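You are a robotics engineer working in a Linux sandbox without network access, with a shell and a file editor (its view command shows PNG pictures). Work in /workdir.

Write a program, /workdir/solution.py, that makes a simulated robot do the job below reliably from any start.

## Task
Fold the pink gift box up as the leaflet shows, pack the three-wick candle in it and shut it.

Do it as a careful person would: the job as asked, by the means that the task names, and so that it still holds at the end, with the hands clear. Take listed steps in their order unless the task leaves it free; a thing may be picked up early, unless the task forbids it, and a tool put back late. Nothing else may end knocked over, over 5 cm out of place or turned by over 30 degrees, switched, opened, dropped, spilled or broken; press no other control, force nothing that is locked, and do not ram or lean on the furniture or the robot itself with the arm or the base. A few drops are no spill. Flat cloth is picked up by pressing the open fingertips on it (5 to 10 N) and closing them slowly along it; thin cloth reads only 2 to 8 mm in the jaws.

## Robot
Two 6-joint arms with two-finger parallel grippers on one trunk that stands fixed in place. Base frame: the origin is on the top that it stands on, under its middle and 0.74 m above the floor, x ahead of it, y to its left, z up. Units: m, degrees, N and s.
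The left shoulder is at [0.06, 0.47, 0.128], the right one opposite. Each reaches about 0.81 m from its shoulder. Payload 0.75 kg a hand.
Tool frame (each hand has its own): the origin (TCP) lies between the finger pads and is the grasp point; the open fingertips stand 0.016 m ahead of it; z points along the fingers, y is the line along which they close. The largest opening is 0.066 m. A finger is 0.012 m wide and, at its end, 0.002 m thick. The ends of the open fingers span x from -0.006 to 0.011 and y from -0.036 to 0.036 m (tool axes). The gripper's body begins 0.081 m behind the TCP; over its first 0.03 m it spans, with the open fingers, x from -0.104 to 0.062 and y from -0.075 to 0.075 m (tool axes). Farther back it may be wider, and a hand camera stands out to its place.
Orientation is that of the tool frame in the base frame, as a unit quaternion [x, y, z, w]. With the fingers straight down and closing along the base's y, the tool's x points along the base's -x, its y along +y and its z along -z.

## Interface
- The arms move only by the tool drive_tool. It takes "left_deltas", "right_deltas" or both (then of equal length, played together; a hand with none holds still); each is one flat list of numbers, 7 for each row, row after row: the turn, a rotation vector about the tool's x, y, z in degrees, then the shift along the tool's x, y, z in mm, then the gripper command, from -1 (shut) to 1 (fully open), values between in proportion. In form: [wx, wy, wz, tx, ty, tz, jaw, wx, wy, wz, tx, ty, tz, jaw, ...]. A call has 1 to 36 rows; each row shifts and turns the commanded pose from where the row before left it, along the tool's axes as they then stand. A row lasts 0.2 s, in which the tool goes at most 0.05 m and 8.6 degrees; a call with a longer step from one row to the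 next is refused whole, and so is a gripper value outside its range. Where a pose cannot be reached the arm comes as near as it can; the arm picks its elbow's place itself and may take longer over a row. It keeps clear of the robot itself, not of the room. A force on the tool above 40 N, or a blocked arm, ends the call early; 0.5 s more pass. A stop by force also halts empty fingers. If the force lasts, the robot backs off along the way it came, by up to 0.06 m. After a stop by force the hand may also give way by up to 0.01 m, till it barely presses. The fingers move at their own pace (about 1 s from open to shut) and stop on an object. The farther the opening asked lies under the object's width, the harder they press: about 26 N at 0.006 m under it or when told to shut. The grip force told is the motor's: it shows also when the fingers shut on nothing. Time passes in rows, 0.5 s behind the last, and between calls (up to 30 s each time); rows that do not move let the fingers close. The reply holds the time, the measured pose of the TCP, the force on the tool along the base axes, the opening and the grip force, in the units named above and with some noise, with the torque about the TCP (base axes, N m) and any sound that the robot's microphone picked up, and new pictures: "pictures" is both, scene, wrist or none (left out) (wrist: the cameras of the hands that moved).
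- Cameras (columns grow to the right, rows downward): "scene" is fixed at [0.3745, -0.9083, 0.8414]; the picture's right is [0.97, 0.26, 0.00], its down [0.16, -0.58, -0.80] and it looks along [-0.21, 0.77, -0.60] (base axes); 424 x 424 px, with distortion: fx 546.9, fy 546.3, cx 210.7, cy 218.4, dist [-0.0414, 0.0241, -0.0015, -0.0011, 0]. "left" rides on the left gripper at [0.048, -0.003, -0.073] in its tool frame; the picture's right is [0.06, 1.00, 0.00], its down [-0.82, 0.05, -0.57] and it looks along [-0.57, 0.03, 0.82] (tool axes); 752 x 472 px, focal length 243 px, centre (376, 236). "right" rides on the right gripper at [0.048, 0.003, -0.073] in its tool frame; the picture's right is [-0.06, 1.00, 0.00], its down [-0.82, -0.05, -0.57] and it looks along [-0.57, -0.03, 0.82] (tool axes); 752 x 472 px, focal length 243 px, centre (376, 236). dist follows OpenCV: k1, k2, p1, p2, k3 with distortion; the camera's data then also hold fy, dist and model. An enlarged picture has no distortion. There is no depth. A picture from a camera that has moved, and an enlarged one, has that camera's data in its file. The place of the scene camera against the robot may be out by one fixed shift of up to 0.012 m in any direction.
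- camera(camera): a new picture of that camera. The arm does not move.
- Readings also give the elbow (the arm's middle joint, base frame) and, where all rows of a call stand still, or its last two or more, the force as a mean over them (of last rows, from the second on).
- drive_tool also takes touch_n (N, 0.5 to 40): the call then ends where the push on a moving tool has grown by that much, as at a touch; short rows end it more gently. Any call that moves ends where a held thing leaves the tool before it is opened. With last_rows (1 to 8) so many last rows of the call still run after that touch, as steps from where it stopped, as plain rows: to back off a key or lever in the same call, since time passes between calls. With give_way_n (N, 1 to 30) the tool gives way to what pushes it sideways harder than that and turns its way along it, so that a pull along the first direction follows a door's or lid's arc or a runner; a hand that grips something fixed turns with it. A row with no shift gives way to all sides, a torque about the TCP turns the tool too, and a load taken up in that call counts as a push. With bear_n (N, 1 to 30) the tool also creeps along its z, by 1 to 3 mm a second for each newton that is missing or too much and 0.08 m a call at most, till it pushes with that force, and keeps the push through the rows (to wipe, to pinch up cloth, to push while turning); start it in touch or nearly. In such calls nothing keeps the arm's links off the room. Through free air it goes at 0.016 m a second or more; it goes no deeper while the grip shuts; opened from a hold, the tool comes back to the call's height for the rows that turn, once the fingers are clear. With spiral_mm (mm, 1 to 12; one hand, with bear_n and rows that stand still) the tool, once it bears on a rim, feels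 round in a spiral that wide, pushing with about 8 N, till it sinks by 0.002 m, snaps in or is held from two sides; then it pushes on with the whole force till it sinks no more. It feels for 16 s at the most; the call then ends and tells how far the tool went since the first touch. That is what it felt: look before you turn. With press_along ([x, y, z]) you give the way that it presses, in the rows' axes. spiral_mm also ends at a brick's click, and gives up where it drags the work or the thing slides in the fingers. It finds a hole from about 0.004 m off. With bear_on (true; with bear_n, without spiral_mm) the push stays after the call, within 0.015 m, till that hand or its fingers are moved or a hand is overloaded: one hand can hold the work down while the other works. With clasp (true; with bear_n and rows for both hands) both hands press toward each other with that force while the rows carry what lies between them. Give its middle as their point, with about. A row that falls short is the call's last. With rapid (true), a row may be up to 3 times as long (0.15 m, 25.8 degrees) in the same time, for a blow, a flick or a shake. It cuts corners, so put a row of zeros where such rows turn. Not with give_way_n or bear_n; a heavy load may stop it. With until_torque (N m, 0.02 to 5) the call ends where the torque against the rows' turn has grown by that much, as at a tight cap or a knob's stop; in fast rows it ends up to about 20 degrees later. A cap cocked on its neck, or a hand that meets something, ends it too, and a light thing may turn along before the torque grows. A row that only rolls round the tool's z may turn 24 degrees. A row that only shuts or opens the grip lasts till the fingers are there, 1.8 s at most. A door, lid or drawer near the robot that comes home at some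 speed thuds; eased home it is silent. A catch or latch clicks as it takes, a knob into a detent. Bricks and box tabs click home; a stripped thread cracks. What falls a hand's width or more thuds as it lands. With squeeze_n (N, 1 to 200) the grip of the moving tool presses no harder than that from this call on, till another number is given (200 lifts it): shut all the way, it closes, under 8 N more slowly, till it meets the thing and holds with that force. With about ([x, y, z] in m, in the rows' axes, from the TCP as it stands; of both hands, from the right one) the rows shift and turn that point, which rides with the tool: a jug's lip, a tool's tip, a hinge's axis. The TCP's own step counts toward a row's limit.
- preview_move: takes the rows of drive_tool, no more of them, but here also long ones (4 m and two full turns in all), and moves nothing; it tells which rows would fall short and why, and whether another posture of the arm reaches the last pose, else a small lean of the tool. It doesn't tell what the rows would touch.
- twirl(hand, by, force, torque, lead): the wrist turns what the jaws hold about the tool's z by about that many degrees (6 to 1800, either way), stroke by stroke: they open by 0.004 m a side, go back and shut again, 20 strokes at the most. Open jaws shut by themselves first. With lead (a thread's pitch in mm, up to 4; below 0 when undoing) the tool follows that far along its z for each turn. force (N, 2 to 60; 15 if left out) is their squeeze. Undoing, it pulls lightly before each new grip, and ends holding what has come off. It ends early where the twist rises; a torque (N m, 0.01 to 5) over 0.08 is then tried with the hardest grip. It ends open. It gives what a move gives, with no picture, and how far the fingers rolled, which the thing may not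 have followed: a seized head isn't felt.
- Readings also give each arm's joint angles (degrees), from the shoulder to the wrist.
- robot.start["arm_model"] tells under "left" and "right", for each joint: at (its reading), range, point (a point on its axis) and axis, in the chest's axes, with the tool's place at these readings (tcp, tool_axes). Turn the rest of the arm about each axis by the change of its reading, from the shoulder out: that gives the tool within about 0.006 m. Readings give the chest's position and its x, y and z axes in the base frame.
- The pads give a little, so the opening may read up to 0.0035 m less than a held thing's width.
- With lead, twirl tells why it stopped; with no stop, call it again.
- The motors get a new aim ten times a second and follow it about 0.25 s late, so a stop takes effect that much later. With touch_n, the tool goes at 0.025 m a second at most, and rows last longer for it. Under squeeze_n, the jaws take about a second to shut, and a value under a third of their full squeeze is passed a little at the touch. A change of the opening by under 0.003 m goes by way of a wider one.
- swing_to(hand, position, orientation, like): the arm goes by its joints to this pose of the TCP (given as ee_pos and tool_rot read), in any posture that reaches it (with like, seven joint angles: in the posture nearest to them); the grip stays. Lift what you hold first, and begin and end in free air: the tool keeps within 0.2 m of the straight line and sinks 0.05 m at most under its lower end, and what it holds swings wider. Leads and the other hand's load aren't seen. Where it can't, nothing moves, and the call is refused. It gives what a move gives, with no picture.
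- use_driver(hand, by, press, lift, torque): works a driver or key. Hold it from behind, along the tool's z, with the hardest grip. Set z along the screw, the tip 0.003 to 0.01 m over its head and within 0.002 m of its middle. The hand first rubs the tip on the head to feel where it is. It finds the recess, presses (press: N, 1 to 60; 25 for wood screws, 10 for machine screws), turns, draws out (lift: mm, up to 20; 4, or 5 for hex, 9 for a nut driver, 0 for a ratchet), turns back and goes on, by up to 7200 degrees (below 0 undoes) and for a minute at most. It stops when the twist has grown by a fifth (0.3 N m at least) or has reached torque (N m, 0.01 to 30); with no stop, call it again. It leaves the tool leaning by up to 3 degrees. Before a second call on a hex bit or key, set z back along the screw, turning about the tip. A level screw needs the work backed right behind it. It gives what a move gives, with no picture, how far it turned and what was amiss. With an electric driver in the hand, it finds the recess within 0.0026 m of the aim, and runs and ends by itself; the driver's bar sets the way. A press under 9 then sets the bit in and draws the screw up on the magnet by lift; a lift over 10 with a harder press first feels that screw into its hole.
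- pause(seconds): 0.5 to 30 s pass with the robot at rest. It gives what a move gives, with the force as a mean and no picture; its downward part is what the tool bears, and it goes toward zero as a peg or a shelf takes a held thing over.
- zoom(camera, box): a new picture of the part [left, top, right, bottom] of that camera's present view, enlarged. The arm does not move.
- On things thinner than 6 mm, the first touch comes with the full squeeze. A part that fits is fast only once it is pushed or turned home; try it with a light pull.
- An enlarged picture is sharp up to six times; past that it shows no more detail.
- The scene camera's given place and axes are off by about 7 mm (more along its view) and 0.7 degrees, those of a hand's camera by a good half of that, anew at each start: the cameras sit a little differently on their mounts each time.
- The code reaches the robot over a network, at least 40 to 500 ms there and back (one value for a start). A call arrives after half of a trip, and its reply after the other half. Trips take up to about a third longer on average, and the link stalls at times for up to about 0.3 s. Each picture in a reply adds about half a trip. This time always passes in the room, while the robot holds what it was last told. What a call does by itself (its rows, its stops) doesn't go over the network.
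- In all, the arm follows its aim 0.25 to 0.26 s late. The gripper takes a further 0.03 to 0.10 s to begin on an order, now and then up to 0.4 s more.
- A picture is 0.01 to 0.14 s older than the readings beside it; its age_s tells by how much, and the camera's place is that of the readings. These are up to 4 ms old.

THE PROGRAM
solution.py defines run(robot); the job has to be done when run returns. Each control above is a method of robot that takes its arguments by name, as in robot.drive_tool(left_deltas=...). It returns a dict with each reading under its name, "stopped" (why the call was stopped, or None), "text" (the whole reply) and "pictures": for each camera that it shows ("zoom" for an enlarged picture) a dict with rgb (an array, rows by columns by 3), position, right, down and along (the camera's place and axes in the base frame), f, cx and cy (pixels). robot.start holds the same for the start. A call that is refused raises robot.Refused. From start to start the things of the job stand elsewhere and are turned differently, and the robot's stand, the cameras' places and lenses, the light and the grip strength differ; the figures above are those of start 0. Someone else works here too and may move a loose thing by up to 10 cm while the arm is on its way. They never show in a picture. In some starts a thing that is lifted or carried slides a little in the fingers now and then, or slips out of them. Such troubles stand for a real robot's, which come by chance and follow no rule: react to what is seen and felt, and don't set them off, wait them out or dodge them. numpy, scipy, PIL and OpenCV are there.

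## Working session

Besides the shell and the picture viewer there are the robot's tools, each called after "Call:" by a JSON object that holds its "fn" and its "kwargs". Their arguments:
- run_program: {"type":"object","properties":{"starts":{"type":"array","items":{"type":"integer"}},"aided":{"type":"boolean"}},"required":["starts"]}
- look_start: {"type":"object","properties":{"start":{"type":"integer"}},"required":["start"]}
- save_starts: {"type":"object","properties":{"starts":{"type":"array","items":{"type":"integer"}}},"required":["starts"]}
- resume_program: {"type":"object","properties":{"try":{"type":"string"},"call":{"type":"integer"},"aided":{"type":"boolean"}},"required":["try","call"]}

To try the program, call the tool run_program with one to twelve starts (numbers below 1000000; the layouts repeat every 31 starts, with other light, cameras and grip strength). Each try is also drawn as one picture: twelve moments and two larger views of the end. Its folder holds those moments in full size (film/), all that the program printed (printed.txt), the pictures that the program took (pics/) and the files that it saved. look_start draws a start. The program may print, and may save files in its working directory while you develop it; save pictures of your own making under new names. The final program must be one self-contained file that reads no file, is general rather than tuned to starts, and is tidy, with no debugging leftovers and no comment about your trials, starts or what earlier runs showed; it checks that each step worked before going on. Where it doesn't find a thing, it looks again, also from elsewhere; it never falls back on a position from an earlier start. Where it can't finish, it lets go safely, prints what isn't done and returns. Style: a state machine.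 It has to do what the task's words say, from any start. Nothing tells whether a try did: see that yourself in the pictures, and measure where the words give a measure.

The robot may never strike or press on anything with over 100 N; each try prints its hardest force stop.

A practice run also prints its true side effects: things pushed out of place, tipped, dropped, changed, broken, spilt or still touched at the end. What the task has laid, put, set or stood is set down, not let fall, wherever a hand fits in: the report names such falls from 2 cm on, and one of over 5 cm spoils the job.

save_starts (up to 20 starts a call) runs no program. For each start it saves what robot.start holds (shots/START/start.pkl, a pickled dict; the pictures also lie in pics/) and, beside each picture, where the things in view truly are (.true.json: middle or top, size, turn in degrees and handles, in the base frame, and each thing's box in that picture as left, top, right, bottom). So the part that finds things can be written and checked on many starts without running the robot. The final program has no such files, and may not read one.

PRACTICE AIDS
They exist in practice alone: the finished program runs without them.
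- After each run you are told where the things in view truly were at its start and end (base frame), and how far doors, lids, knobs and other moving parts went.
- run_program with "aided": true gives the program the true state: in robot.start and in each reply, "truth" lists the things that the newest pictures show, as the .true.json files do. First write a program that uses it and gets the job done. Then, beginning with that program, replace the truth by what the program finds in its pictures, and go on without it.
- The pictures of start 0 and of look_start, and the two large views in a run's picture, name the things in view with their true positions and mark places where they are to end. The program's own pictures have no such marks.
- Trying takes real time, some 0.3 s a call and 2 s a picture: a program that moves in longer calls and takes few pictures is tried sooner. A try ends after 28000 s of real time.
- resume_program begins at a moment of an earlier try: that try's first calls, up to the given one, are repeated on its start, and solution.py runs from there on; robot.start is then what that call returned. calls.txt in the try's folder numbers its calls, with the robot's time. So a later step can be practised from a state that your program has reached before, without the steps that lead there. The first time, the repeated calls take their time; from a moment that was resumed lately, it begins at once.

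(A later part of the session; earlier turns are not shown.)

```bash
cd /workdir && sed -n 1,380p src/f_steps.py
```

```text
# ----------------------------------------------------------------------------------------- steps: the flat blank

WALLS = {'front': 1, 'back': -1}
STATION = {'front': place(172, -10, 8), 'back': place(217, -45, 48)}
BENCH = place(215, 0, 0)
TOURS = ([Aim((30, 150, 120), lean(0, 25, 90), 66), Aim((-10, 140, 105), lean(-15, 33, 55), 66),
          Aim((50, 135, 110), lean(20, 15, 120), 66), Aim((0, 135, 115), lean(3, 6, 175), 66),
          Aim((0, 140, 100), lean(-14, 25, 215), 66)],
         [Aim((40, 140, 100), lean(22, 30, 110), 66), Aim((30, 125, 90), lean(0, 5, 150), 66),
          Aim((-10, 130, 85), lean(10, 40, 190), 66), Aim((10, 120, 90), lean(-12, 15, 225), 66),
          Aim((20, 125, 100), lean(4, 30, 262), 66)])


def find_blank(rig):
    rig.rest(*sorted(HANDS, key=lambda hand: rig.now(hand).point[1]))
    middle = Box(BENCH, FLAT)
    views = rig.hand_views(HANDS) + [rig.scene_view(middle.face_points(), 200)]
    rig.believe(search_box(middle, views, 208, 180))
    rig.survey(TOURS[min(len(rig.blanks), 1)])


def survey_again(rig):
    rig.survey(TOURS[1])


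def drag_blank(rig):
    """Slides the blank to where its front wall is raised, with a fingertip on each side wall."""
    start = heading(rig.frame)
    goal = place(*STATION['front'][:2, 3], start + np.clip(heading(STATION['front']) - start, -60, 60))
    spread = np.clip(125 * np.tan(rad(start + heading(goal)) / 2), -40, 40)
    aims = {hand: Aim((spread * SIDE[hand], 125, 3), lean(20, 8), 0) for hand in HANDS}
    for hand in HANDS:
        rig.swing(hand, aims[hand].by(0, 0, 120))
    rig.confirm(RIGHT)
    rig.go_both({hand: aim.by(0, 0, 12) for hand, aim in aims.items()})
    pressed = {hand: aim.pressing(5) for hand, aim in aims.items()}
    rig.go_both(pressed, step=6)
    rig.ride(pressed, goal)
    rig.go_both({hand: aim.by(*(aim.point - rig.reached(hand).point)[:2], 0) for hand, aim in pressed.items()}, step=6)
    ends = {hand: aim.but(point=(*rig.reached(hand).point[:2], 3)) for hand, aim in aims.items()}
    rig.go_both({hand: aim.by(0, 0, 14) for hand, aim in ends.items()}, step=12)
    rig.go_both({hand: aim.by(0, 0, 120) for hand, aim in ends.items()})
    rig.look()


def straddle(pin, tilt, gap=66):
    """The inner fingertip at pin, the outer one gap farther out and raised by tilt."""
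    return Aim(pin + vec(0, cos(tilt), sin(tilt)) * gap / 2, tool_axes((0, sin(tilt), -cos(tilt)), -X), gap)


def tip_heights(rig, hand):
    """Heights of the inner and the outer fingertip."""
    aim = rig.reached(hand)
    half = aim.axes[:, 1] * np.sign(aim.axes[1, 1]) * aim.gap / 2
    return aim.point[2] - half[2], aim.point[2] + half[2]


def flip_ear(rig, wall, hand=RIGHT):
    """Pins a flat wall with one finger and turns its ear up by the edge with the other, so that it stays raised."""
    pin = vec(74 * WALLS[wall], 75, 0)
    aim = straddle(pin + 6.6 * Z, -5.7)
    rig.swing(hand, aim.by(0, 0, 70))
    rig.confirm(hand)
    rig.glide(hand, aim.by(0, 0, 7))
    rig.touch(hand, aim)
    table = tip_heights(rig, hand)[1]
    aim = straddle(pin + (table + 3) * Z, 1)
    rig.go(hand, aim.by(0, 0, 6), step=6, turn=3)
    rig.touch(hand, aim)
    pin[2] = tip_heights(rig, hand)[0]
    level, rig.table_level = deg((table + .2 - pin[2]) / 66), pin[2] - 3
    for attempt in range(2):
        if attempt:
            rig.go(hand, straddle(pin, level).by(0, 0, 40))
            rig.glide(hand, straddle(pin, level).by(0, 0, 7))
            rig.go(hand, straddle(pin, level), step=4)
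        rig.go(hand, straddle(pin, level).pressing(8), step=4, turn=1)
        rig.play({hand: [rig.placed(hand, straddle(pin, level, 60).pressing(8).but(gap=40))] * 5}, squeeze_n=4.5)
        gap = rig.arms[hand].opening
        if gap > 50:
            rig.go(hand, *(straddle(pin, tilt, gap - less).pressing(8).but(gap=40) for tilt, less in ((19, 1), (38, 3))),
                   step=3, turn=2.5)
        held, aim = rig.arms[hand].opening >= 46, rig.now(hand).pressing(0).but(gap=66)
        rig.play({hand: [rig.placed(hand, aim.by(0, 0, rise)) for rise in (0, 0, 4, 8)]}, squeeze_n=200)
        rig.go(hand, aim.drawn_back(15).by(0, 0, 18), straddle(pin + 60 * Z, 10), step=15)
        if held:
            break
    rig.look({f'{hand} {wall} ear': 20 if held else 8})


def fingertip(corner, axes, gap, side, push=(0, 0, 0)):
    """The aim at which the fingertip on the side v = side has its lowest corner there."""
    point = corner - axes[:, 1] * np.sign(axes[1, 1] * side) * gap / 2 + axes[:, 0] * 5.5 * np.clip(axes[2, 0] * 8, -1, 1)
    return Aim(point, axes, gap, push)


def poke(corner, axes, way, force=0):
    """The aim at which the shut fingertips' corner that leads along the way is there, pushing with that force."""
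    return Aim(corner - axes[:, :2] @ (np.clip(way @ axes[:, :2] * 5, -1, 1) * (5.5, 1.5)), axes, 0, force * way)


def wall_ways(wall, angle):
    """The way up a wall at this angle, and the way that it moves as it is raised farther."""
    sign = WALLS[wall]
    return vec(sign * cos(angle), 0, sin(angle)), vec(-sign * sin(angle), 0, cos(angle))


def on_ear(rig, wall, angle, gap=0, force=0):
    """The fingers astride the ear of a wall at this angle; the ear turns as the wall rises, to spare the wrist."""
    up, onward = wall_ways(wall, angle)
    ear, skew = np.interp(angle, (0, 30, 90, 135, 153), (48, 43, 0, -25, -35)), 26.5 - WALLS[wall] / 2
    along = Y * cos(ear) + onward * sin(ear)
    return Aim(vec(54 * WALLS[wall], 85, 1.5 + rig.table_level) + 24 * up + 14 * along,
               tool_axes(-along * cos(skew) - up * sin(skew), -up), gap).pressing(force)


def raise_wall(rig, wall, hand=RIGHT):
    """Takes a wall by its raised ear and folds it well past upright, so that it springs back to about upright."""
    other, pinch = OTHER[hand], on_ear(rig, wall, 0)

    def under(v, height):
        return fingertip(vec(78 * WALLS[wall], v, rig.table_level + height), pinch.axes, 32, 1)

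    rig.swing(hand, under(150, 45), wrist_up=True)
    pin = Aim((5, 0, 4), slant(70, 25, -150 if wall == 'front' else -125), 0)
    rig.swing(other, pin.by(10, 30, 120))
    rig.glide(other, pin.by(0, 0, 60), pin.by(0, 0, 10))
    rig.go(other, pin, pin.pressing(7), step=6)
    rig.confirm(hand)
    rig.glide(hand, under(150, 6))
    rig.go(hand, under(142, 2), under(120, 2.5), pinch.but(gap=20), step=5)
    rig.go(hand, pinch, step=10)
    rig.lift_off(other, 90, (40, 160, 40))
    if rig.arms[hand].opening < .8:
        raise Trouble(f'the ear of the {wall} wall is not between the fingers')
    rig.go(hand, *(on_ear(rig, wall, angle, force=2) for angle in (15, 30, 45, 60, 75, 90, 105, 120, 130)),
           on_ear(rig, wall, 138, force=4), step=6, turn=4)
    if wall == 'back' and rig.arms[hand].opening > .8:
        return press_back_wall(rig, hand)
    rig.go(hand, *(on_ear(rig, wall, angle, force=force) for angle, force in ((142, 5), (135, 3), (110, 2), (88, 2))),
           step=8, turn=5)
    aim = on_ear(rig, wall, 88, gap=30)
    rig.go(hand, aim, aim.drawn_back(40), aim.drawn_back(45).by(0, 0, 60), step=12)
    rig.look({wall: 75, f'{hand} {wall} ear': 0, f'{other} {wall} ear': 0})


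def press_back_wall(rig, hand):
    """Presses the back wall, which this hand holds folded over, on down with both hands, and lets it come back."""
    other = OTHER[hand]
    axes = {hand: lean(-10, 24, 250), other: lean(-6, 16, 205)}

    def on_wall(angle, axes, force=0, off=0):
        up, onward = wall_ways('back', angle)
        return poke(vec(-54, 48, 1.5) + 45 * up - onward * (1.5 + off), axes, onward).pressing(force)

    def following(angle):
        return lean(np.interp(angle, (95, 150), (-33, -10)), np.interp(angle, (95, 150), (0, 24)), 250)

    rig.swing(other, on_wall(136, axes[other]).by(20, 60, 100))
    rig.glide(other, on_wall(136, axes[other], off=12))
    rig.go(other, on_wall(138, axes[other], 3), step=5)
    aim = rig.now(hand).pressing(0).but(gap=24)
    rig.go(hand, aim, aim.drawn_back(35), aim.drawn_back(45).by(0, 0, 60), step=12)
    rig.swing(hand, on_wall(138, axes[hand]).by(-20, 50, 100))
    rig.glide(hand, on_wall(138, axes[hand], off=10))
    for angle, force in ((150, 6), (158, 9), (152, 2), (164, 9), (150, 3)):
        rig.go_both({each: on_wall(angle, axes[each], force) for each in HANDS}, step=4)
    rig.lift_off(other, 80, (110, 120, 40))
    rig.go(hand, *(on_wall(angle, following(angle), 1) for angle in (135, 120, 105)), on_wall(92, following(92)),
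           on_wall(85, following(85), off=12), step=8)
    aim = on_wall(85, following(85), off=20)
    rig.go(hand, aim.by(0, 10, 30), aim.by(-10, 130, 50).but(axes=lean(-15, 0, 250)),
           aim.by(80, 170, 70).but(axes=lean(0, 10, 250)))
    rig.look({'back': 87, f'{hand} back ear': -14, f'{other} back ear': -14})


# ---------------------------------------------------------------------------------------- steps: ears and sides

def let_go(rig):
    hand, rig.holder = rig.holder, None
    if hand:
        aim = rig.now(hand).pressing(0)
        loose = aim.but(gap=30).by(4, 0, 0)
        rig.go(hand, aim, loose, loose.drawn_back(60).by(4, 0, 0), loose.drawn_back(100).by(30, 50, 0), step=20)
        rig.rest(hand)


def hold(rig, hand, goal=BENCH):
    """Takes the front wall in this hand, slides the box to the goal by it, and holds it down there."""
    late = rig.packed
    grip = Aim((54, 20, 34), lean(0, 6, 270), 0) if late else Aim((54, 38, 29.5), lean(0, 25, 270), 0)
    if rig.holder != hand:
        let_go(rig)
        out = 28 * cos(rig.box.angles['front'])
        astride = grip.by(out, 0, 0).but(gap=28 if late else 44)
        rig.swing(hand, astride.drawn_back(100))
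        rig.confirm(hand)
        rig.glide(hand, astride.drawn_back(40), astride)
        rig.go(hand, grip.by(out / 2, 0, 0), step=14)
        if rig.arms[hand].opening < .8:
            raise Trouble('the front wall is not between the fingers')
        rig.holder = hand
    elif apart(rig.frame, goal) < 25:
        return
    if not late or apart(rig.frame, goal) > 20:
        rig.ride({hand: grip}, goal)
    rig.go(hand, grip.by(0, 0, -1).pressing(6), step=4)
    rig.look({'front': 90})


def apart(frame, other):
    """By about how much the box's walls stand elsewhere in one frame than in the other."""
    return norm(offset(frame, other) * (1, 1, 0, 0, 0, 2))


def slide_to_back_station(rig):
    """Slides the box to where its lid clears the robot's trunk as the back wall rises."""
    hold(rig, RIGHT, STATION['back'])
    let_go(rig)
    rig.look({'front': 75})


def fold_ear(rig, hand, wall):
    """Pushes an ear in, well past its place, and lets it come back."""
    hold(rig, OTHER[hand])
    up, inward = wall_ways(wall, rig.box.angles[wall])

    def behind(angle, force=0, reach=34, off=5):
        def at(*values):
            return np.interp(angle, (-35, 0, 75, 150), values)

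        axes = (lean(at(24, 20, 5, -10), at(15, 15, 22, 14)) if wall == 'front' else
                lean(at(2, 8, 24, 33), at(40, 38, 31, 20), at(235, 220, 203, 180)))
        back = Y * sin(angle) - inward * cos(angle)
        return Aim(vec(54 * WALLS[wall], 85, 1.5) + 22 * up + reach * (Y * cos(angle) + inward * sin(angle)) + off * back,
                   axes, 0, -force * back * (1, 1, 0))

    rig.swing(hand, Aim((60, 160, 110), lean(20, 15), 0))
    if wall == 'front':
        rig.glide(hand, behind(-35, 0, 38, 20).by(0, 0, 60), behind(-35, 0, 38, 15))
    else:
        rig.glide(hand, behind(0, 0, 78, 22).by(60, 0, 30), behind(0, 0, 76, 22).by(0, 0, 10), behind(-35, 0, 70, 12),
                  behind(-35, 0, 40, 12))
    rig.work(hand, *(behind(angle, .7) for angle in (-30, 0, 30, 60, 90, 115, 135, 150 if wall == 'front' else 160)), step=9)
    rig.work(hand, behind(120), behind(90), behind(80, off=22), step=14)
    rig.go(hand, behind(80, off=40).by(0, 0, 50), behind(80, off=70).by(20, 0, 90))
    rig.look({f'{hand} {wall} ear': 85, wall: rig.box.angles[wall]})


def right_back_wall(rig, hand):
    """Pulls the back wall upright by its ear, so that the ear leaves room for the side to roll over it."""
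    hold(rig, OTHER[hand])

    def by_ear(wall, ear, gap, force=0):
        up, onward = wall_ways('back', wall)
        along = Y * cos(ear) + onward * sin(ear)
        return Aim(vec(-54, 85, 1.5) + 33 * up + 27 * along, tool_axes(-up * cos(33) - along * sin(33), -along), gap,
                   force * onward)

    wall, ear = rig.box.angles['back'], rig.box.angles[f'{hand} back ear']
    astride = by_ear(wall, ear, 26)
    rig.swing(hand, astride.drawn_back(80).by(20, 30, 0))
    rig.glide(hand, astride.drawn_back(45), astride)
    rig.go(hand, astride.but(gap=0), step=20)
    if rig.arms[hand].opening < .8:
        raise Trouble('the ear of the back wall is not between the fingers')
    rig.work(hand, by_ear((wall + 90) / 2, 91, 0, 1), by_ear(94, 91, 0, 2), step=4, turn=3)
    loose = by_ear(92, 86, 24)
    rig.go(hand, loose, loose.drawn_back(50), loose.drawn_back(70).by(10, 60, 10), step=14)
    rig.look({'back': 88, f'{hand} back ear': 84})


def on_side(outer, top, inner, reach, force=0, gap=50, side=-1, along=0):
    """A fingertip on the back of a side's inner wall, so far from its crease, with the three creases at these angles."""
    angle = outer + top + inner
    corner = vec(np.interp(angle, (0, 120, 200, 270), (22, 17, 16, 8)),
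                 88.3 + 53 * cos(outer) + 6.8 * cos(outer + top) + reach * cos(angle) + 2 * sin(angle),
                 1.5 + 53 * sin(outer) + 6.8 * sin(outer + top) + reach * sin(angle) - 2 * cos(angle))
    axes = lean(np.interp(angle, (30, 80, 190, 250), (12, 26, 25, 19)),
                np.interp(angle, (40, 80, 120, 180, 235), (45, 40, 22, 12, 4)))
    return fingertip(corner, axes, gap, side,
                     force * vec(0, -sin(angle), cos(angle)) + along * vec(0, cos(angle), sin(angle)))


def side_creases(hand, *angles):
    return dict(zip((f'{hand} outer', f'{hand} top', f'{hand} inner'), angles))


def raise_side(rig, hand):
    """Tips the box by its front wall to get a finger under a side, and folds that side up and over."""
    other = OTHER[hand]
    hold(rig, other)
    lift, shift = (20, 0) if rig.seated else (30, -4)
    grip = rig.now(other)

    def scoop(angle, depth, rise):
        axes = on_side(angle, 0, 0, 0).axes
        return fingertip(vec(22, 88.3 + 110 * cos(angle), 110 * sin(angle) + rise) + axes[:, 2] * depth, axes, 50, 1)

    def tipped(share):
        return grip.by(shift * share, 0, (lift + 1) * share).pressing(6 * (share < .15))

    start = scoop(0, 19, 16)
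    rig.swing(hand, start.by(0, 28, 90))
    rig.glide(hand, start.by(0, 28, 4))
    rig.go(other, tipped(1), step=8)
    rig.go(hand, start, step=6)
    way = rig.path(hand, [scoop(8, 18, 12), scoop(16, 17, 7), scoop(24, 16, 2), scoop(32, 15, 0)], 6, 4)
    rig.play({hand: way, other: [rig.placed(other, tipped(share)) for share in np.linspace(1, 0, len(way) + 1)[1:]]})
    rig.work(hand, *(on_side(*stage, gap=40, side=1) for stage in (
        (45, 4, 4, 32, 1), (65, 5, 5, 33, 1), (86, 8, 7, 34, 1), (90, 25, 9, 35, 2), (90, 55, 9, 36, 2))), step=6)
    rig.work(hand, *(on_side(*stage, gap=40, side=1) for stage in ((85, 35, 3, 38), (60, 25, 0, 42), (40, 18, 0, 66))),
             step=14)
    rig.go(hand, rig.now(hand).by(0, 30, 40))
    rig.look(side_creases(hand, 47, 22, 2))


def on_outer_wall(angle, force=0, off=0):
    """The outer fingertip on a side's outer wall at this angle, the inner one over the rest of that side."""
    up, inward = vec(0, cos(angle), sin(angle)), vec(0, -sin(angle), cos(angle))
    return fingertip(vec(16, 88.3, 1.5) + 44 * up - (1.5 + off) * inward, lean(25, np.interp(angle, (45, 90), (40, 25))),
                     66, 1, force * inward)


def roll_side(rig, hand):
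    """Rolls a raised side's inner wall over the ears and squeezes it down against the outer wall."""
    hold(rig, OTHER[hand])
    outer, top, inner = (rig.box.angles[name] for name in side_creases(hand, 0, 0, 0))
    if top + inner < 70:
        outer, top = min(outer, 60), min(top, 30)
        way = [on_side(*stage) for stage in ((outer - 15, top - 4, 0, 66), (outer - 5, top - 2, 0, 34), (60, 35, 3, 32, 1),
                                             (86, 50, 6, 33, 1), (90, 70, 10, 35, 2))]
    else:
        way = [on_outer_wall(outer, off=10).drawn_back(45), on_outer_wall(outer, off=8), on_outer_wall((outer + 90) / 2, 1),
               on_outer_wall(90, 2)]
    rig.swing(hand, way[0].by(0, 20, 50))
    rig.glide(hand, way[0])
    rig.heard = ''
    rig.work(hand, *way[1:], on_side(90, 90, 12, 37, 2, 48), on_side(90, 90, 30, 39, 2, 44), step=6)
    for inner, gap in ((48, 37), (64, 28), (76, 20)):
        rig.go(hand, on_side(90, 90, inner, 40, 2 * cos(inner), gap, along=2 * sin(inner)), step=5)
    close_side(rig, hand)


def close_side(rig, hand):
    """Squeezes the side that is between the fingers shut, and rocks the hand inward to draw its tabs into their slots."""
    aim = on_side(90, 90, 90, 40, 0, 10, along=3)
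    for gap in (10, 0):
        rig.go(hand, aim.but(gap=gap), step=5)
    rig.go(hand, aim.but(gap=0, axes=rot(X * rad(11)) @ aim.axes).pressing(4), turn=3)
    aim = rig.now(hand).pressing(0).but(gap=40)
    rig.go(hand, aim, aim.by(0, 0, 90), aim.by(20, 70, 110), step=14)
    rig.pressed.discard(hand)
    rig.look({**side_creases(hand, 90, 80, 100), 'back': 86})


def squeeze_side(rig, hand):
    """Squeezes a side again whose tabs have missed their slots."""
    hold(rig, OTHER[hand])
    aim = on_side(90, 90, 90, 40, 0, 10).but(gap=36)
    rig.swing(hand, aim.by(20, 30, 110))
    rig.glide(hand, aim.by(10, 0, 60), aim)
    close_side(rig, hand)


def seat_side(rig, hand):
    """Presses on a side's ridge until its tabs click into the floor."""
    aim = Aim((8, 82.5, 57), lean(16, 0, 270), 0)
    if rig.holder == hand:
        let_go(rig)
    rig.swing(hand, aim.by(25, 30, 70))
    rig.confirm(hand)
    rig.glide(hand, aim.by(0, 0, 10))
    for force in (5, 10, 13):
        rig.go(hand, aim.pressing(force), step=4)
        if force > 5 and 'click' in rig.heard:
            break
    rig.lift_off(hand, 50, (30, 60, 30))
    (rig.seated if 'click' in rig.heard else rig.pressed).add(hand)
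    rig.look(side_creases(hand, 90, 88, 92))
```

```bash
cd /workdir && sed -n 380,700p src/f_steps.py; cat src/g_main.py
```

```text
    rig.look(side_creases(hand, 90, 88, 92))


# ------------------------------------------------------------------------------------------- steps: the candle

CANDLE_RIM = oblong(CANDLE[0], CANDLE[1], 12)[0]
WORK_AREA = vec((-99, 100), (50, 120), (90, 220), (140, 222), (150, 300), (200, 340), (400, 340), (400, -370),
                (140, -370), (120, -285), (50, -280), (-99, -150))
ON_TABLE, IN_HAND = (20, 20, 1.5, .7, .7, 10), (10, 10, 4, 4, 4, 3)
CANDLE_SEAT = -4


def find_candle(rig, near=None):
    """Finds the candle on the table, with a hand's camera from one place after another."""
    let_go(rig)
    spots = [(130, 280 * SIDE[hand]) for hand in HANDS] + [(200, 150), (200, -150), (60, 200), (60, -200)]
    for x, y in ([near[:2, 3]] if near is not None else []) + spots:
        hand, rig.frame = LEFT if y > 0 else RIGHT, np.eye(4)
        rig.rest(OTHER[hand])
        lookout = Aim((max(x, 100) + 60, np.clip(abs(y), 200, 260), 150), lean(10, 0, 0), 66)
        rig.swing(hand, lookout)
        rig.go(hand, lookout)
        around = pose(origin=(x, y, CANDLE[2]))
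        views = rig.hand_views([hand]) + [rig.scene_view(carry(around, CANDLE_RIM), 150)]
        rig.frame = rig.box.frame
        rig.candle = align_candle(search_candle(around, views, 168), views, ON_TABLE)
        if rig.candle is not None:
            return
    raise Trouble('the candle is not to be seen')


def grip_place(hand, top):
    """Place and turn of a candle with this top; of its two turns, the one that is easier on the hand's wrist."""
    x, y = top[:2, 3]
    easy = deg(np.arctan2(SHOULDER[hand][1] - y, SHOULDER[hand][0] - x)) - 90 * SIDE[hand]
    return vec(x, y, easy + (heading(top) - easy + 90) % 180 - 90)


def candle_hand(rig):
    return LEFT if rig.candle[1, 3] > 0 else RIGHT


def spare_reach(hand, top):
    """By how much a candle is far enough from the arm's foot for the hand, which is wide across it, to grip it."""
    away = top[:2, 3] - SHOULDER[hand][:2]
    return norm(away) - 142 - 45 * min(1, 1.5 * abs(unit(away) @ top[:2, 0]))


def sight_candle(rig, hand, near, slack=ON_TABLE):
    """The candle's top as this hand's camera shows it close to where it is expected; None if it is not there."""
    views = rig.hand_views([hand])
    top = align_candle(near, views, slack)
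    if top is None:
        top = align_candle(search_candle(near, views, 16), views, slack)
    return top if top is not None and norm(offset(top, near)[:2]) < 18 else None


def draw_candle_out(rig):
    """Slides a candle that stands too near the arm's foot outward, with the fingertips on its top."""
    let_go(rig)
    hand = candle_hand(rig)
    away = rig.candle[:2, 3] - SHOULDER[hand][:2]
    rig.frame = place(*rig.candle[:2, 3], deg(np.arctan2(away[1], away[0])))
    press = Aim((12, 0, rig.candle[2, 3] - 1), lean(10, 0), 0)
    rig.swing(hand, press.by(0, 0, 110))
    rig.glide(hand, press.by(0, 0, 40).but(gap=66))
    if sight_candle(rig, hand, rig.candle) is not None:
        rig.glide(hand, press.by(0, 0, 10))
        rig.go(hand, press.pressing(11), press.by(208 - norm(away), 0, 0).pressing(11), step=5)
    rig.lift_off(hand, 100)
    find_candle(rig, rig.candle)


def take_candle(rig, hand):
    """Grips the candle across its middle and lifts it a little; tells whether it did, else it finds the candle anew."""
    let_go(rig)
    seen = rig.candle
    rig.frame = place(*grip_place(hand, seen))
    grip = Aim((0, 0, seen[2, 3] - 20), lean(0, 0, 90), 66)
    rig.swing(hand, grip.by(0, 0, 120))
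    for height in (60, 32):
        rig.glide(hand, grip.by(0, 0, height))
        seen = sight_candle(rig, hand, seen)
        if seen is None:
            break
        turn = heading(rig.frame)
        rig.frame = place(*seen[:2, 3], turn + (heading(seen) - turn + 90) % 180 - 90)
    else:
        rig.go(hand, grip.by(0, 0, 26), grip, step=6)
        if rig.reached(hand).point[2] < grip.point[2] + 7:
            rig.go(hand, grip.but(gap=0), step=40)
            rig.go(hand, grip.but(gap=0).by(0, 0, 14), step=6)
            if has_candle(rig, hand):
                rig.candle, rig.carrier = None, hand
                return True
            rig.go(hand, grip.but(gap=0), grip, step=10)
    rig.go(hand, grip.by(0, 0, 130))
    find_candle(rig, rig.candle)
    return False


def has_candle(rig, hand):
    return abs(rig.arms[hand].opening - CANDLE[1] + 1) < 5


def carry_candle(rig, hand, *goals):
    """Takes the candle that the hand holds low over the table through these places and turns."""
    carried = rig.now(hand)
    for goal in goals:
        rig.ride({hand: carried}, place(*goal))
        if not has_candle(rig, hand):
            raise Trouble('the candle has slipped out of the fingers')


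def set_candle_down(rig):
    """Sets the candle down on the table where the hand is, or beside the box if it is over that."""
    hand, rig.carrier = rig.carrier, None
    if hand and has_candle(rig, hand):
        rig.frame = rig.box.frame
        aim = rig.now(hand)
        if rig.seated and aim.point[1] < 170:
            rig.go(hand, aim.but(point=(*aim.point[:2], 90)), aim.but(point=(20, 200, 90)), step=14)
            aim = rig.now(hand)
        down = aim.but(point=(*aim.point[:2], 13))
        rig.go(hand, down.by(0, 0, 12), step=14)
        rig.go(hand, down, step=4)
        rig.go(hand, down.but(gap=66), down.but(gap=66).by(0, 0, 120), step=20)


def distance_to(outline, points):
    """The least distance of the points from the outline; below zero inside it."""
    return -max(cv2.pointPolygonTest(outline.astype('f4'), (float(x), float(y)), True) for x, y in points[:, :2])


def room_for(rig, frame):
    """How far a candle there would be from where the blank is yet to slide, and from where the hands work later."""
    rim, start = carry(frame, CANDLE_RIM), rig.box.frame
    way = [nudged(start, offset(STATION['front'], start) * share) for share in np.linspace(0, 1, 5)]
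    swept = np.vstack([carry(each, RIM[::6]) for each in way])
    return norm(swept[:, None, :2] - np.vstack([rim, frame[None, :3, 3]])[:, :2], axis=2).min(), distance_to(WORK_AREA, rim)


def candle_in_the_way(rig):
    from_blank, from_work = room_for(rig, rig.candle)
    return from_blank < 14 if len(rig.blanks) < 2 and not at_station(rig, 'front') else from_work < 0


def at_station(rig, wall):
    return apart(rig.box.frame, STATION[wall]) < 18


def park_candle(rig):
    """Sets the candle down clear of the blank and, if it can be, of the work."""
    hand = candle_hand(rig)
    shoulder = SHOULDER[hand]

    def merit(frame):
        rim = carry(frame, CANDLE_RIM)
        if (spare_reach(hand, frame) < 5 or norm(rim[:, :2] - shoulder[:2], axis=1).min() < 115
                or not -50 < rim[:, 0].min() < rim[:, 0].max() < 278):
            return -np.inf
        from_blank, from_work = room_for(rig, frame)
        return 20 * min(from_blank, 24) + 2 * np.clip(from_work, -60, 20) + min(spare_reach(hand, frame), 30) + min(frame[0, 3], 30)

    spot = max(places_around(place(110, shoulder[1] * .7, 0), 140, 20, 75, 15), key=merit)
    if take_candle(rig, hand):
        start, end = vec(*rig.frame[:2, 3], heading(rig.frame)), grip_place(hand, spot)
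        carry_candle(rig, hand, (start + end) / 2, end)
        set_candle_down(rig)
        find_candle(rig, spot)
        rig.look()


def pack_candle(rig):
    """Sets the candle down in the box, leaning the hand clear of the lid."""
    hand, box = candle_hand(rig), rig.box.frame
    if not take_candle(rig, hand):
        return
    x, y, _ = carry(box, (20, 255 * SIDE[hand], 0))
    carry_candle(rig, hand, (rig.frame[0, 3], max(rig.frame[1, 3], y, key=abs), heading(rig.frame)), (x, y, heading(box)))
    rig.frame = box
    inside = Aim((0, 0, 21), lean(8, 0, 90), 0)
    rig.go(hand, inside.by(20, 185, 68), step=14)
    rig.go(hand, inside.by(20, 0, 68), step=14)
    top = rig.placed(hand, Aim(rig.reached(hand).point + 20 * Z, rot(Y * rad(8)), 0))
    top = sight_candle(rig, hand, pose(top.axes, top.point), IN_HAND) if has_candle(rig, hand) else None
    if top is None:
        raise Trouble('the candle has slipped out of the fingers')
    rig.confirm(hand)
    aside = (carry(inverse(box), top[:3, 3])[1] - CANDLE_SEAT) * SIDE[hand] - rig.reached(hand).point[1]
    inside = inside.by(0, -aside, 0)
    rig.go(hand, inside.by(0, 0, 62), inside.by(0, 0, 10), step=14, turn=5)
    rig.go(hand, inside.by(0, 0, -1), step=4)
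    inside, rig.carrier = inside.but(gap=59), None
    rig.go(hand, inside, step=20)
    rig.go(hand, inside.by(4, 0, 30), inside.by(20, 0, 70), step=14)
    top = sight_candle(rig, hand, box @ pose(origin=(0, CANDLE_SEAT, CANDLE[2] + 3)))
    rig.go(hand, inside.by(40, 150, 110))
    rig.candle, rig.packed = top, top is not None
    rig.look({'lid': 0})


# ---------------------------------------------------------------------------------------------- steps: the lid

def lid_frame(rig, tip):
    """Takes aims written for an upright lid to the lid as it is when tipped forward by so much."""
    lid = NAMES.index('lid')
    return (folded({**FLAT, 'back': np.clip(rig.box.angles['back'], 84, 92), 'lid': tip})[lid]
            @ inverse(folded({**FLAT, 'back': 90})[lid]))


def on_wing(angle, reach=33, off=0):
    """One fingertip behind a wing at this angle, the other behind the lid."""
    tip = vec(-54 + reach * sin(angle) - (2 + off) * cos(angle), 77 + reach * cos(angle) + (2 + off) * sin(angle),
              np.interp(angle, (30, 120, 170), (98, 102, 112)))
    gap = np.interp(angle, (0, 90, 180), (16, 6, 3)) + max(0, tip[0] + 54)
    return Aim(tip - X * gap / 2, lean(0, np.interp(angle, (0, 150), (34, 54)), 270), gap)


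def overfold_wing(rig, hand, last):
    """Rolls a wing over toward the lid as far as the last angle, while the other hand holds the box."""
    hold(rig, OTHER[hand])
    lid, first = lid_frame(rig, rig.box.angles['lid']), np.clip(rig.box.angles[f'{hand} wing'] - 15, 0, 90)
    start = on_wing(first, 32, 22).within(lid)
    rig.swing(hand, start.by(70, 70, 55))
    rig.glide(hand, start.by(0, 60, 20), start)
    rig.work(hand, *(on_wing(angle, 31 if angle < 50 else 33).within(lid)
                     .but(push=2 * vec(cos(angle), -sin(angle), 0) * (first <= angle < 120))
                     for angle in (first, 25, 50, 75, 95, 115, 135, last) if angle >= first))
    return lid


def leave_wing(rig, hand, lid):
    rig.go(hand, *(aim.within(lid) for aim in (on_wing(150, 31), on_wing(130, 36), on_wing(100, 38), on_wing(90, 38, 14))),
           step=10)
    rig.go(hand, on_wing(90, 38, 40).within(lid).by(0, 10, 25), on_wing(90, 38, 60).within(lid).by(60, 20, 40))


def fold_wing(rig, hand):
    leave_wing(rig, hand, overfold_wing(rig, hand, 166))
    rig.look({f'{hand} wing': 88, 'lid': 0})


def take_lid(rig, hand):
    """Folds this hand's wing flat against the lid and holds the lid by it, tipped forward to clear the robot's trunk."""
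    flat = on_wing(178).but(gap=0)
    rig.go(hand, flat.within(overfold_wing(rig, hand, 155)), step=6)
    if rig.arms[hand].opening < 3.5:
        raise Trouble('the lid and its wing are not between the fingers')
    rig.work(hand, flat.within(lid_frame(rig, 14)).but(push=1.5 * X), step=4, turn=3)
    let_go(rig)
    rig.holder = hand
    rig.look({'lid': 13, f'{hand} wing': 173})


def on_tuck(angle, turn, reach=30, off=0):
    """One fingertip on the tuck flap of an upright lid, the other behind the lid, the hand turned by so much."""
    tip = vec(-54 + reach * sin(angle) - (1.5 + off) * cos(angle), 8, 159.2 + reach * cos(angle) + (1.5 + off) * sin(angle))
    across = vec(cos(turn), 0, -sin(turn))
    gap = max(16, (tip[0] + 55.5) / across[0] + np.interp(angle, (80, 110), (5, 0)))
    return Aim(tip - across * gap / 2, rot(Y * rad(turn)) @ lean(0, 18, 90), gap)


def fold_tuck(rig, hand):
    """Folds the tuck flap of the lid that the other hand holds, and takes the lid over by it."""
    other, first = OTHER[hand], np.clip(rig.box.angles['tuck'] - 10, 0, 60)
    lid = lid_frame(rig, rig.box.angles['lid'])
    start = on_tuck(first, -15, 34, 22).within(lid)
    rig.swing(hand, start.by(50, 110, 50))
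    rig.glide(hand, start.by(0, 40, 40), start)
    rig.go(hand, *(on_tuck(*stage).within(lid) for stage in (
        (first, -15, 34), (25, -15, 34), (50, -18, 33), (75, -24, 32), (95, -30, 31), (110, -34, 30)) if stage[0] >= first),
        step=7)
    leave_wing(rig, other, lid)
    rig.holder = hand
    rig.look({'tuck': 108, f'{other} wing': 102})
    if rig.box.angles['tuck'] < 90 or min(rig.box.angles[f'{side} wing'] for side in HANDS) < 70:
        raise Trouble('the flaps of the lid are not folded')


def shut_lid(rig, hand):
    """Lowers the lid until its flaps are in the box, and presses it home."""
    take_lid(rig, OTHER[hand])
    fold_tuck(rig, hand)
    rig.go(hand, *(on_tuck(110, -36).within(lid_frame(rig, tip)) for tip in (30, 45, 55, 64, 70, 74)), step=7, turn=3)
    aim = rig.now(hand)
    aim = aim.by(*8 * aim.axes[:, 1] * np.sign(aim.axes[0, 1])).but(gap=aim.gap + 16)
    rig.go(hand, aim, aim.by(0, 0, 45), step=12)
    rig.holder = None
    press_lid(rig, hand)


def press_lid(rig, hand):
    def on_lid(angle, force=0, off=0):
        down = vec(cos(angle), 0, -sin(angle))
        return poke(vec(-54 + 80 * sin(angle), 0, 54.5 + 80 * cos(angle)) - (1.5 + off) * down, lean(0, 15, 200), down, force)

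    rig.glide(hand, on_lid(65, off=25))
    rig.go(hand, on_lid(72, 1), on_lid(82, 3), on_lid(92, 6), step=5)
    rig.lift_off(hand, 60, (0, 120, 40))
    rig.look({'lid': 90, 'tuck': 100, f'{OTHER[hand]} wing': 100})


# ----------------------------------------------------------------------------------------------- state machine

def next_step(rig):
    """The first step, with its arguments, that the box and the candle as last seen still need; None when all is done."""
    if rig.upset:
        return recover,
    if not rig.blanks:
        return find_blank,
    angles = rig.box.angles
    if rig.candle is None:
        return find_candle,
    if not rig.packed and len(rig.seated) < 2 and candle_in_the_way(rig):
        return with_candle(rig, park_candle)
    if angles['front'] < 50:
        if not at_station(rig, 'front'):
            return drag_blank,
        if len(rig.blanks) < 2:
            return survey_again,
    elif angles['back'] < 50 and not at_station(rig, 'back'):
        return slide_to_back_station,
    for wall in WALLS:
        if angles[wall] < 50:
            return (raise_wall if angles[f'right {wall} ear'] > 12 else flip_ear), wall
    rolled = [hand for hand in HANDS if angles[f'{hand} outer'] > 80 and angles[f'{hand} top'] > 55]
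    for hand in HANDS:
        for wall in WALLS:
            if hand not in rolled and angles[f'{hand} {wall} ear'] < 65:
                return fold_ear, hand, wall
    for hand in (RIGHT, LEFT):
        if not rolled and angles['back'] < 84:
            return right_back_wall, hand
        if hand not in rolled:
            return (roll_side if angles[f'{hand} outer'] > 25 else raise_side), hand
        if hand not in rig.seated:
            return (squeeze_side if hand in rig.pressed else seat_side), hand
    if angles['lid'] > 85:
        return None
    if not rig.packed:
        return with_candle(rig, pack_candle)
    if angles['right wing'] < 72:
        return fold_wing, RIGHT
    return shut_lid, RIGHT


def with_candle(rig, action):
    """That step, unless the candle must first be brought to where it can be gripped."""
    return action if spare_reach(candle_hand(rig), rig.candle) > 0 else draw_candle_out,


def back_away(rig):
    """Lets go, and takes both hands up and out to their places of rest."""
    rig.stops = 0
    set_candle_down(rig)
    rig.holder, rig.frame = None, np.eye(4)
    for hand in HANDS:
        aim = rig.reached(hand)
        aim = aim.but(gap=min(66, aim.gap + 20))
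        if aim.point[2] < 140 or aim.point[1] < 150:
            out = aim.drawn_back(40)
            out = out.but(point=(*out.point[:2], max(out.point[2], 110)))
            rig.go(hand, aim, step=20, squeeze_n=200)
            rig.go(hand, aim.drawn_back(40), out, out.by(20, max(0, 190 - out.point[1]), 30), step=14)
        rig.rest(hand)
    if rig.box:
        rig.frame = rig.box.frame


def recover(rig):
    back_away(rig)
    if rig.blanks:
        rig.look()
    rig.upset = False


def run(robot):
    rig, tries = Rig(robot), {}
    while step := next_step(rig):
        action, *arguments = step
        tries[step] = tries.get(step, 0) + 1
        if tries[step] > {flip_ear: 6, right_back_wall: 5, seat_side: 5, draw_candle_out: 5, park_candle: 6, pack_candle: 6, find_candle: 6, recover: 12}.get(action, 3):
            print('Not done:', action.__name__, *arguments)
            return back_away(rig)
        try:
            rig.stops = 0
            action(rig, *arguments)
        except Trouble as trouble:
            print(action.__name__, *arguments, '-', trouble)
            rig.upset = True
    print('The candle is packed and the box is shut.')
```

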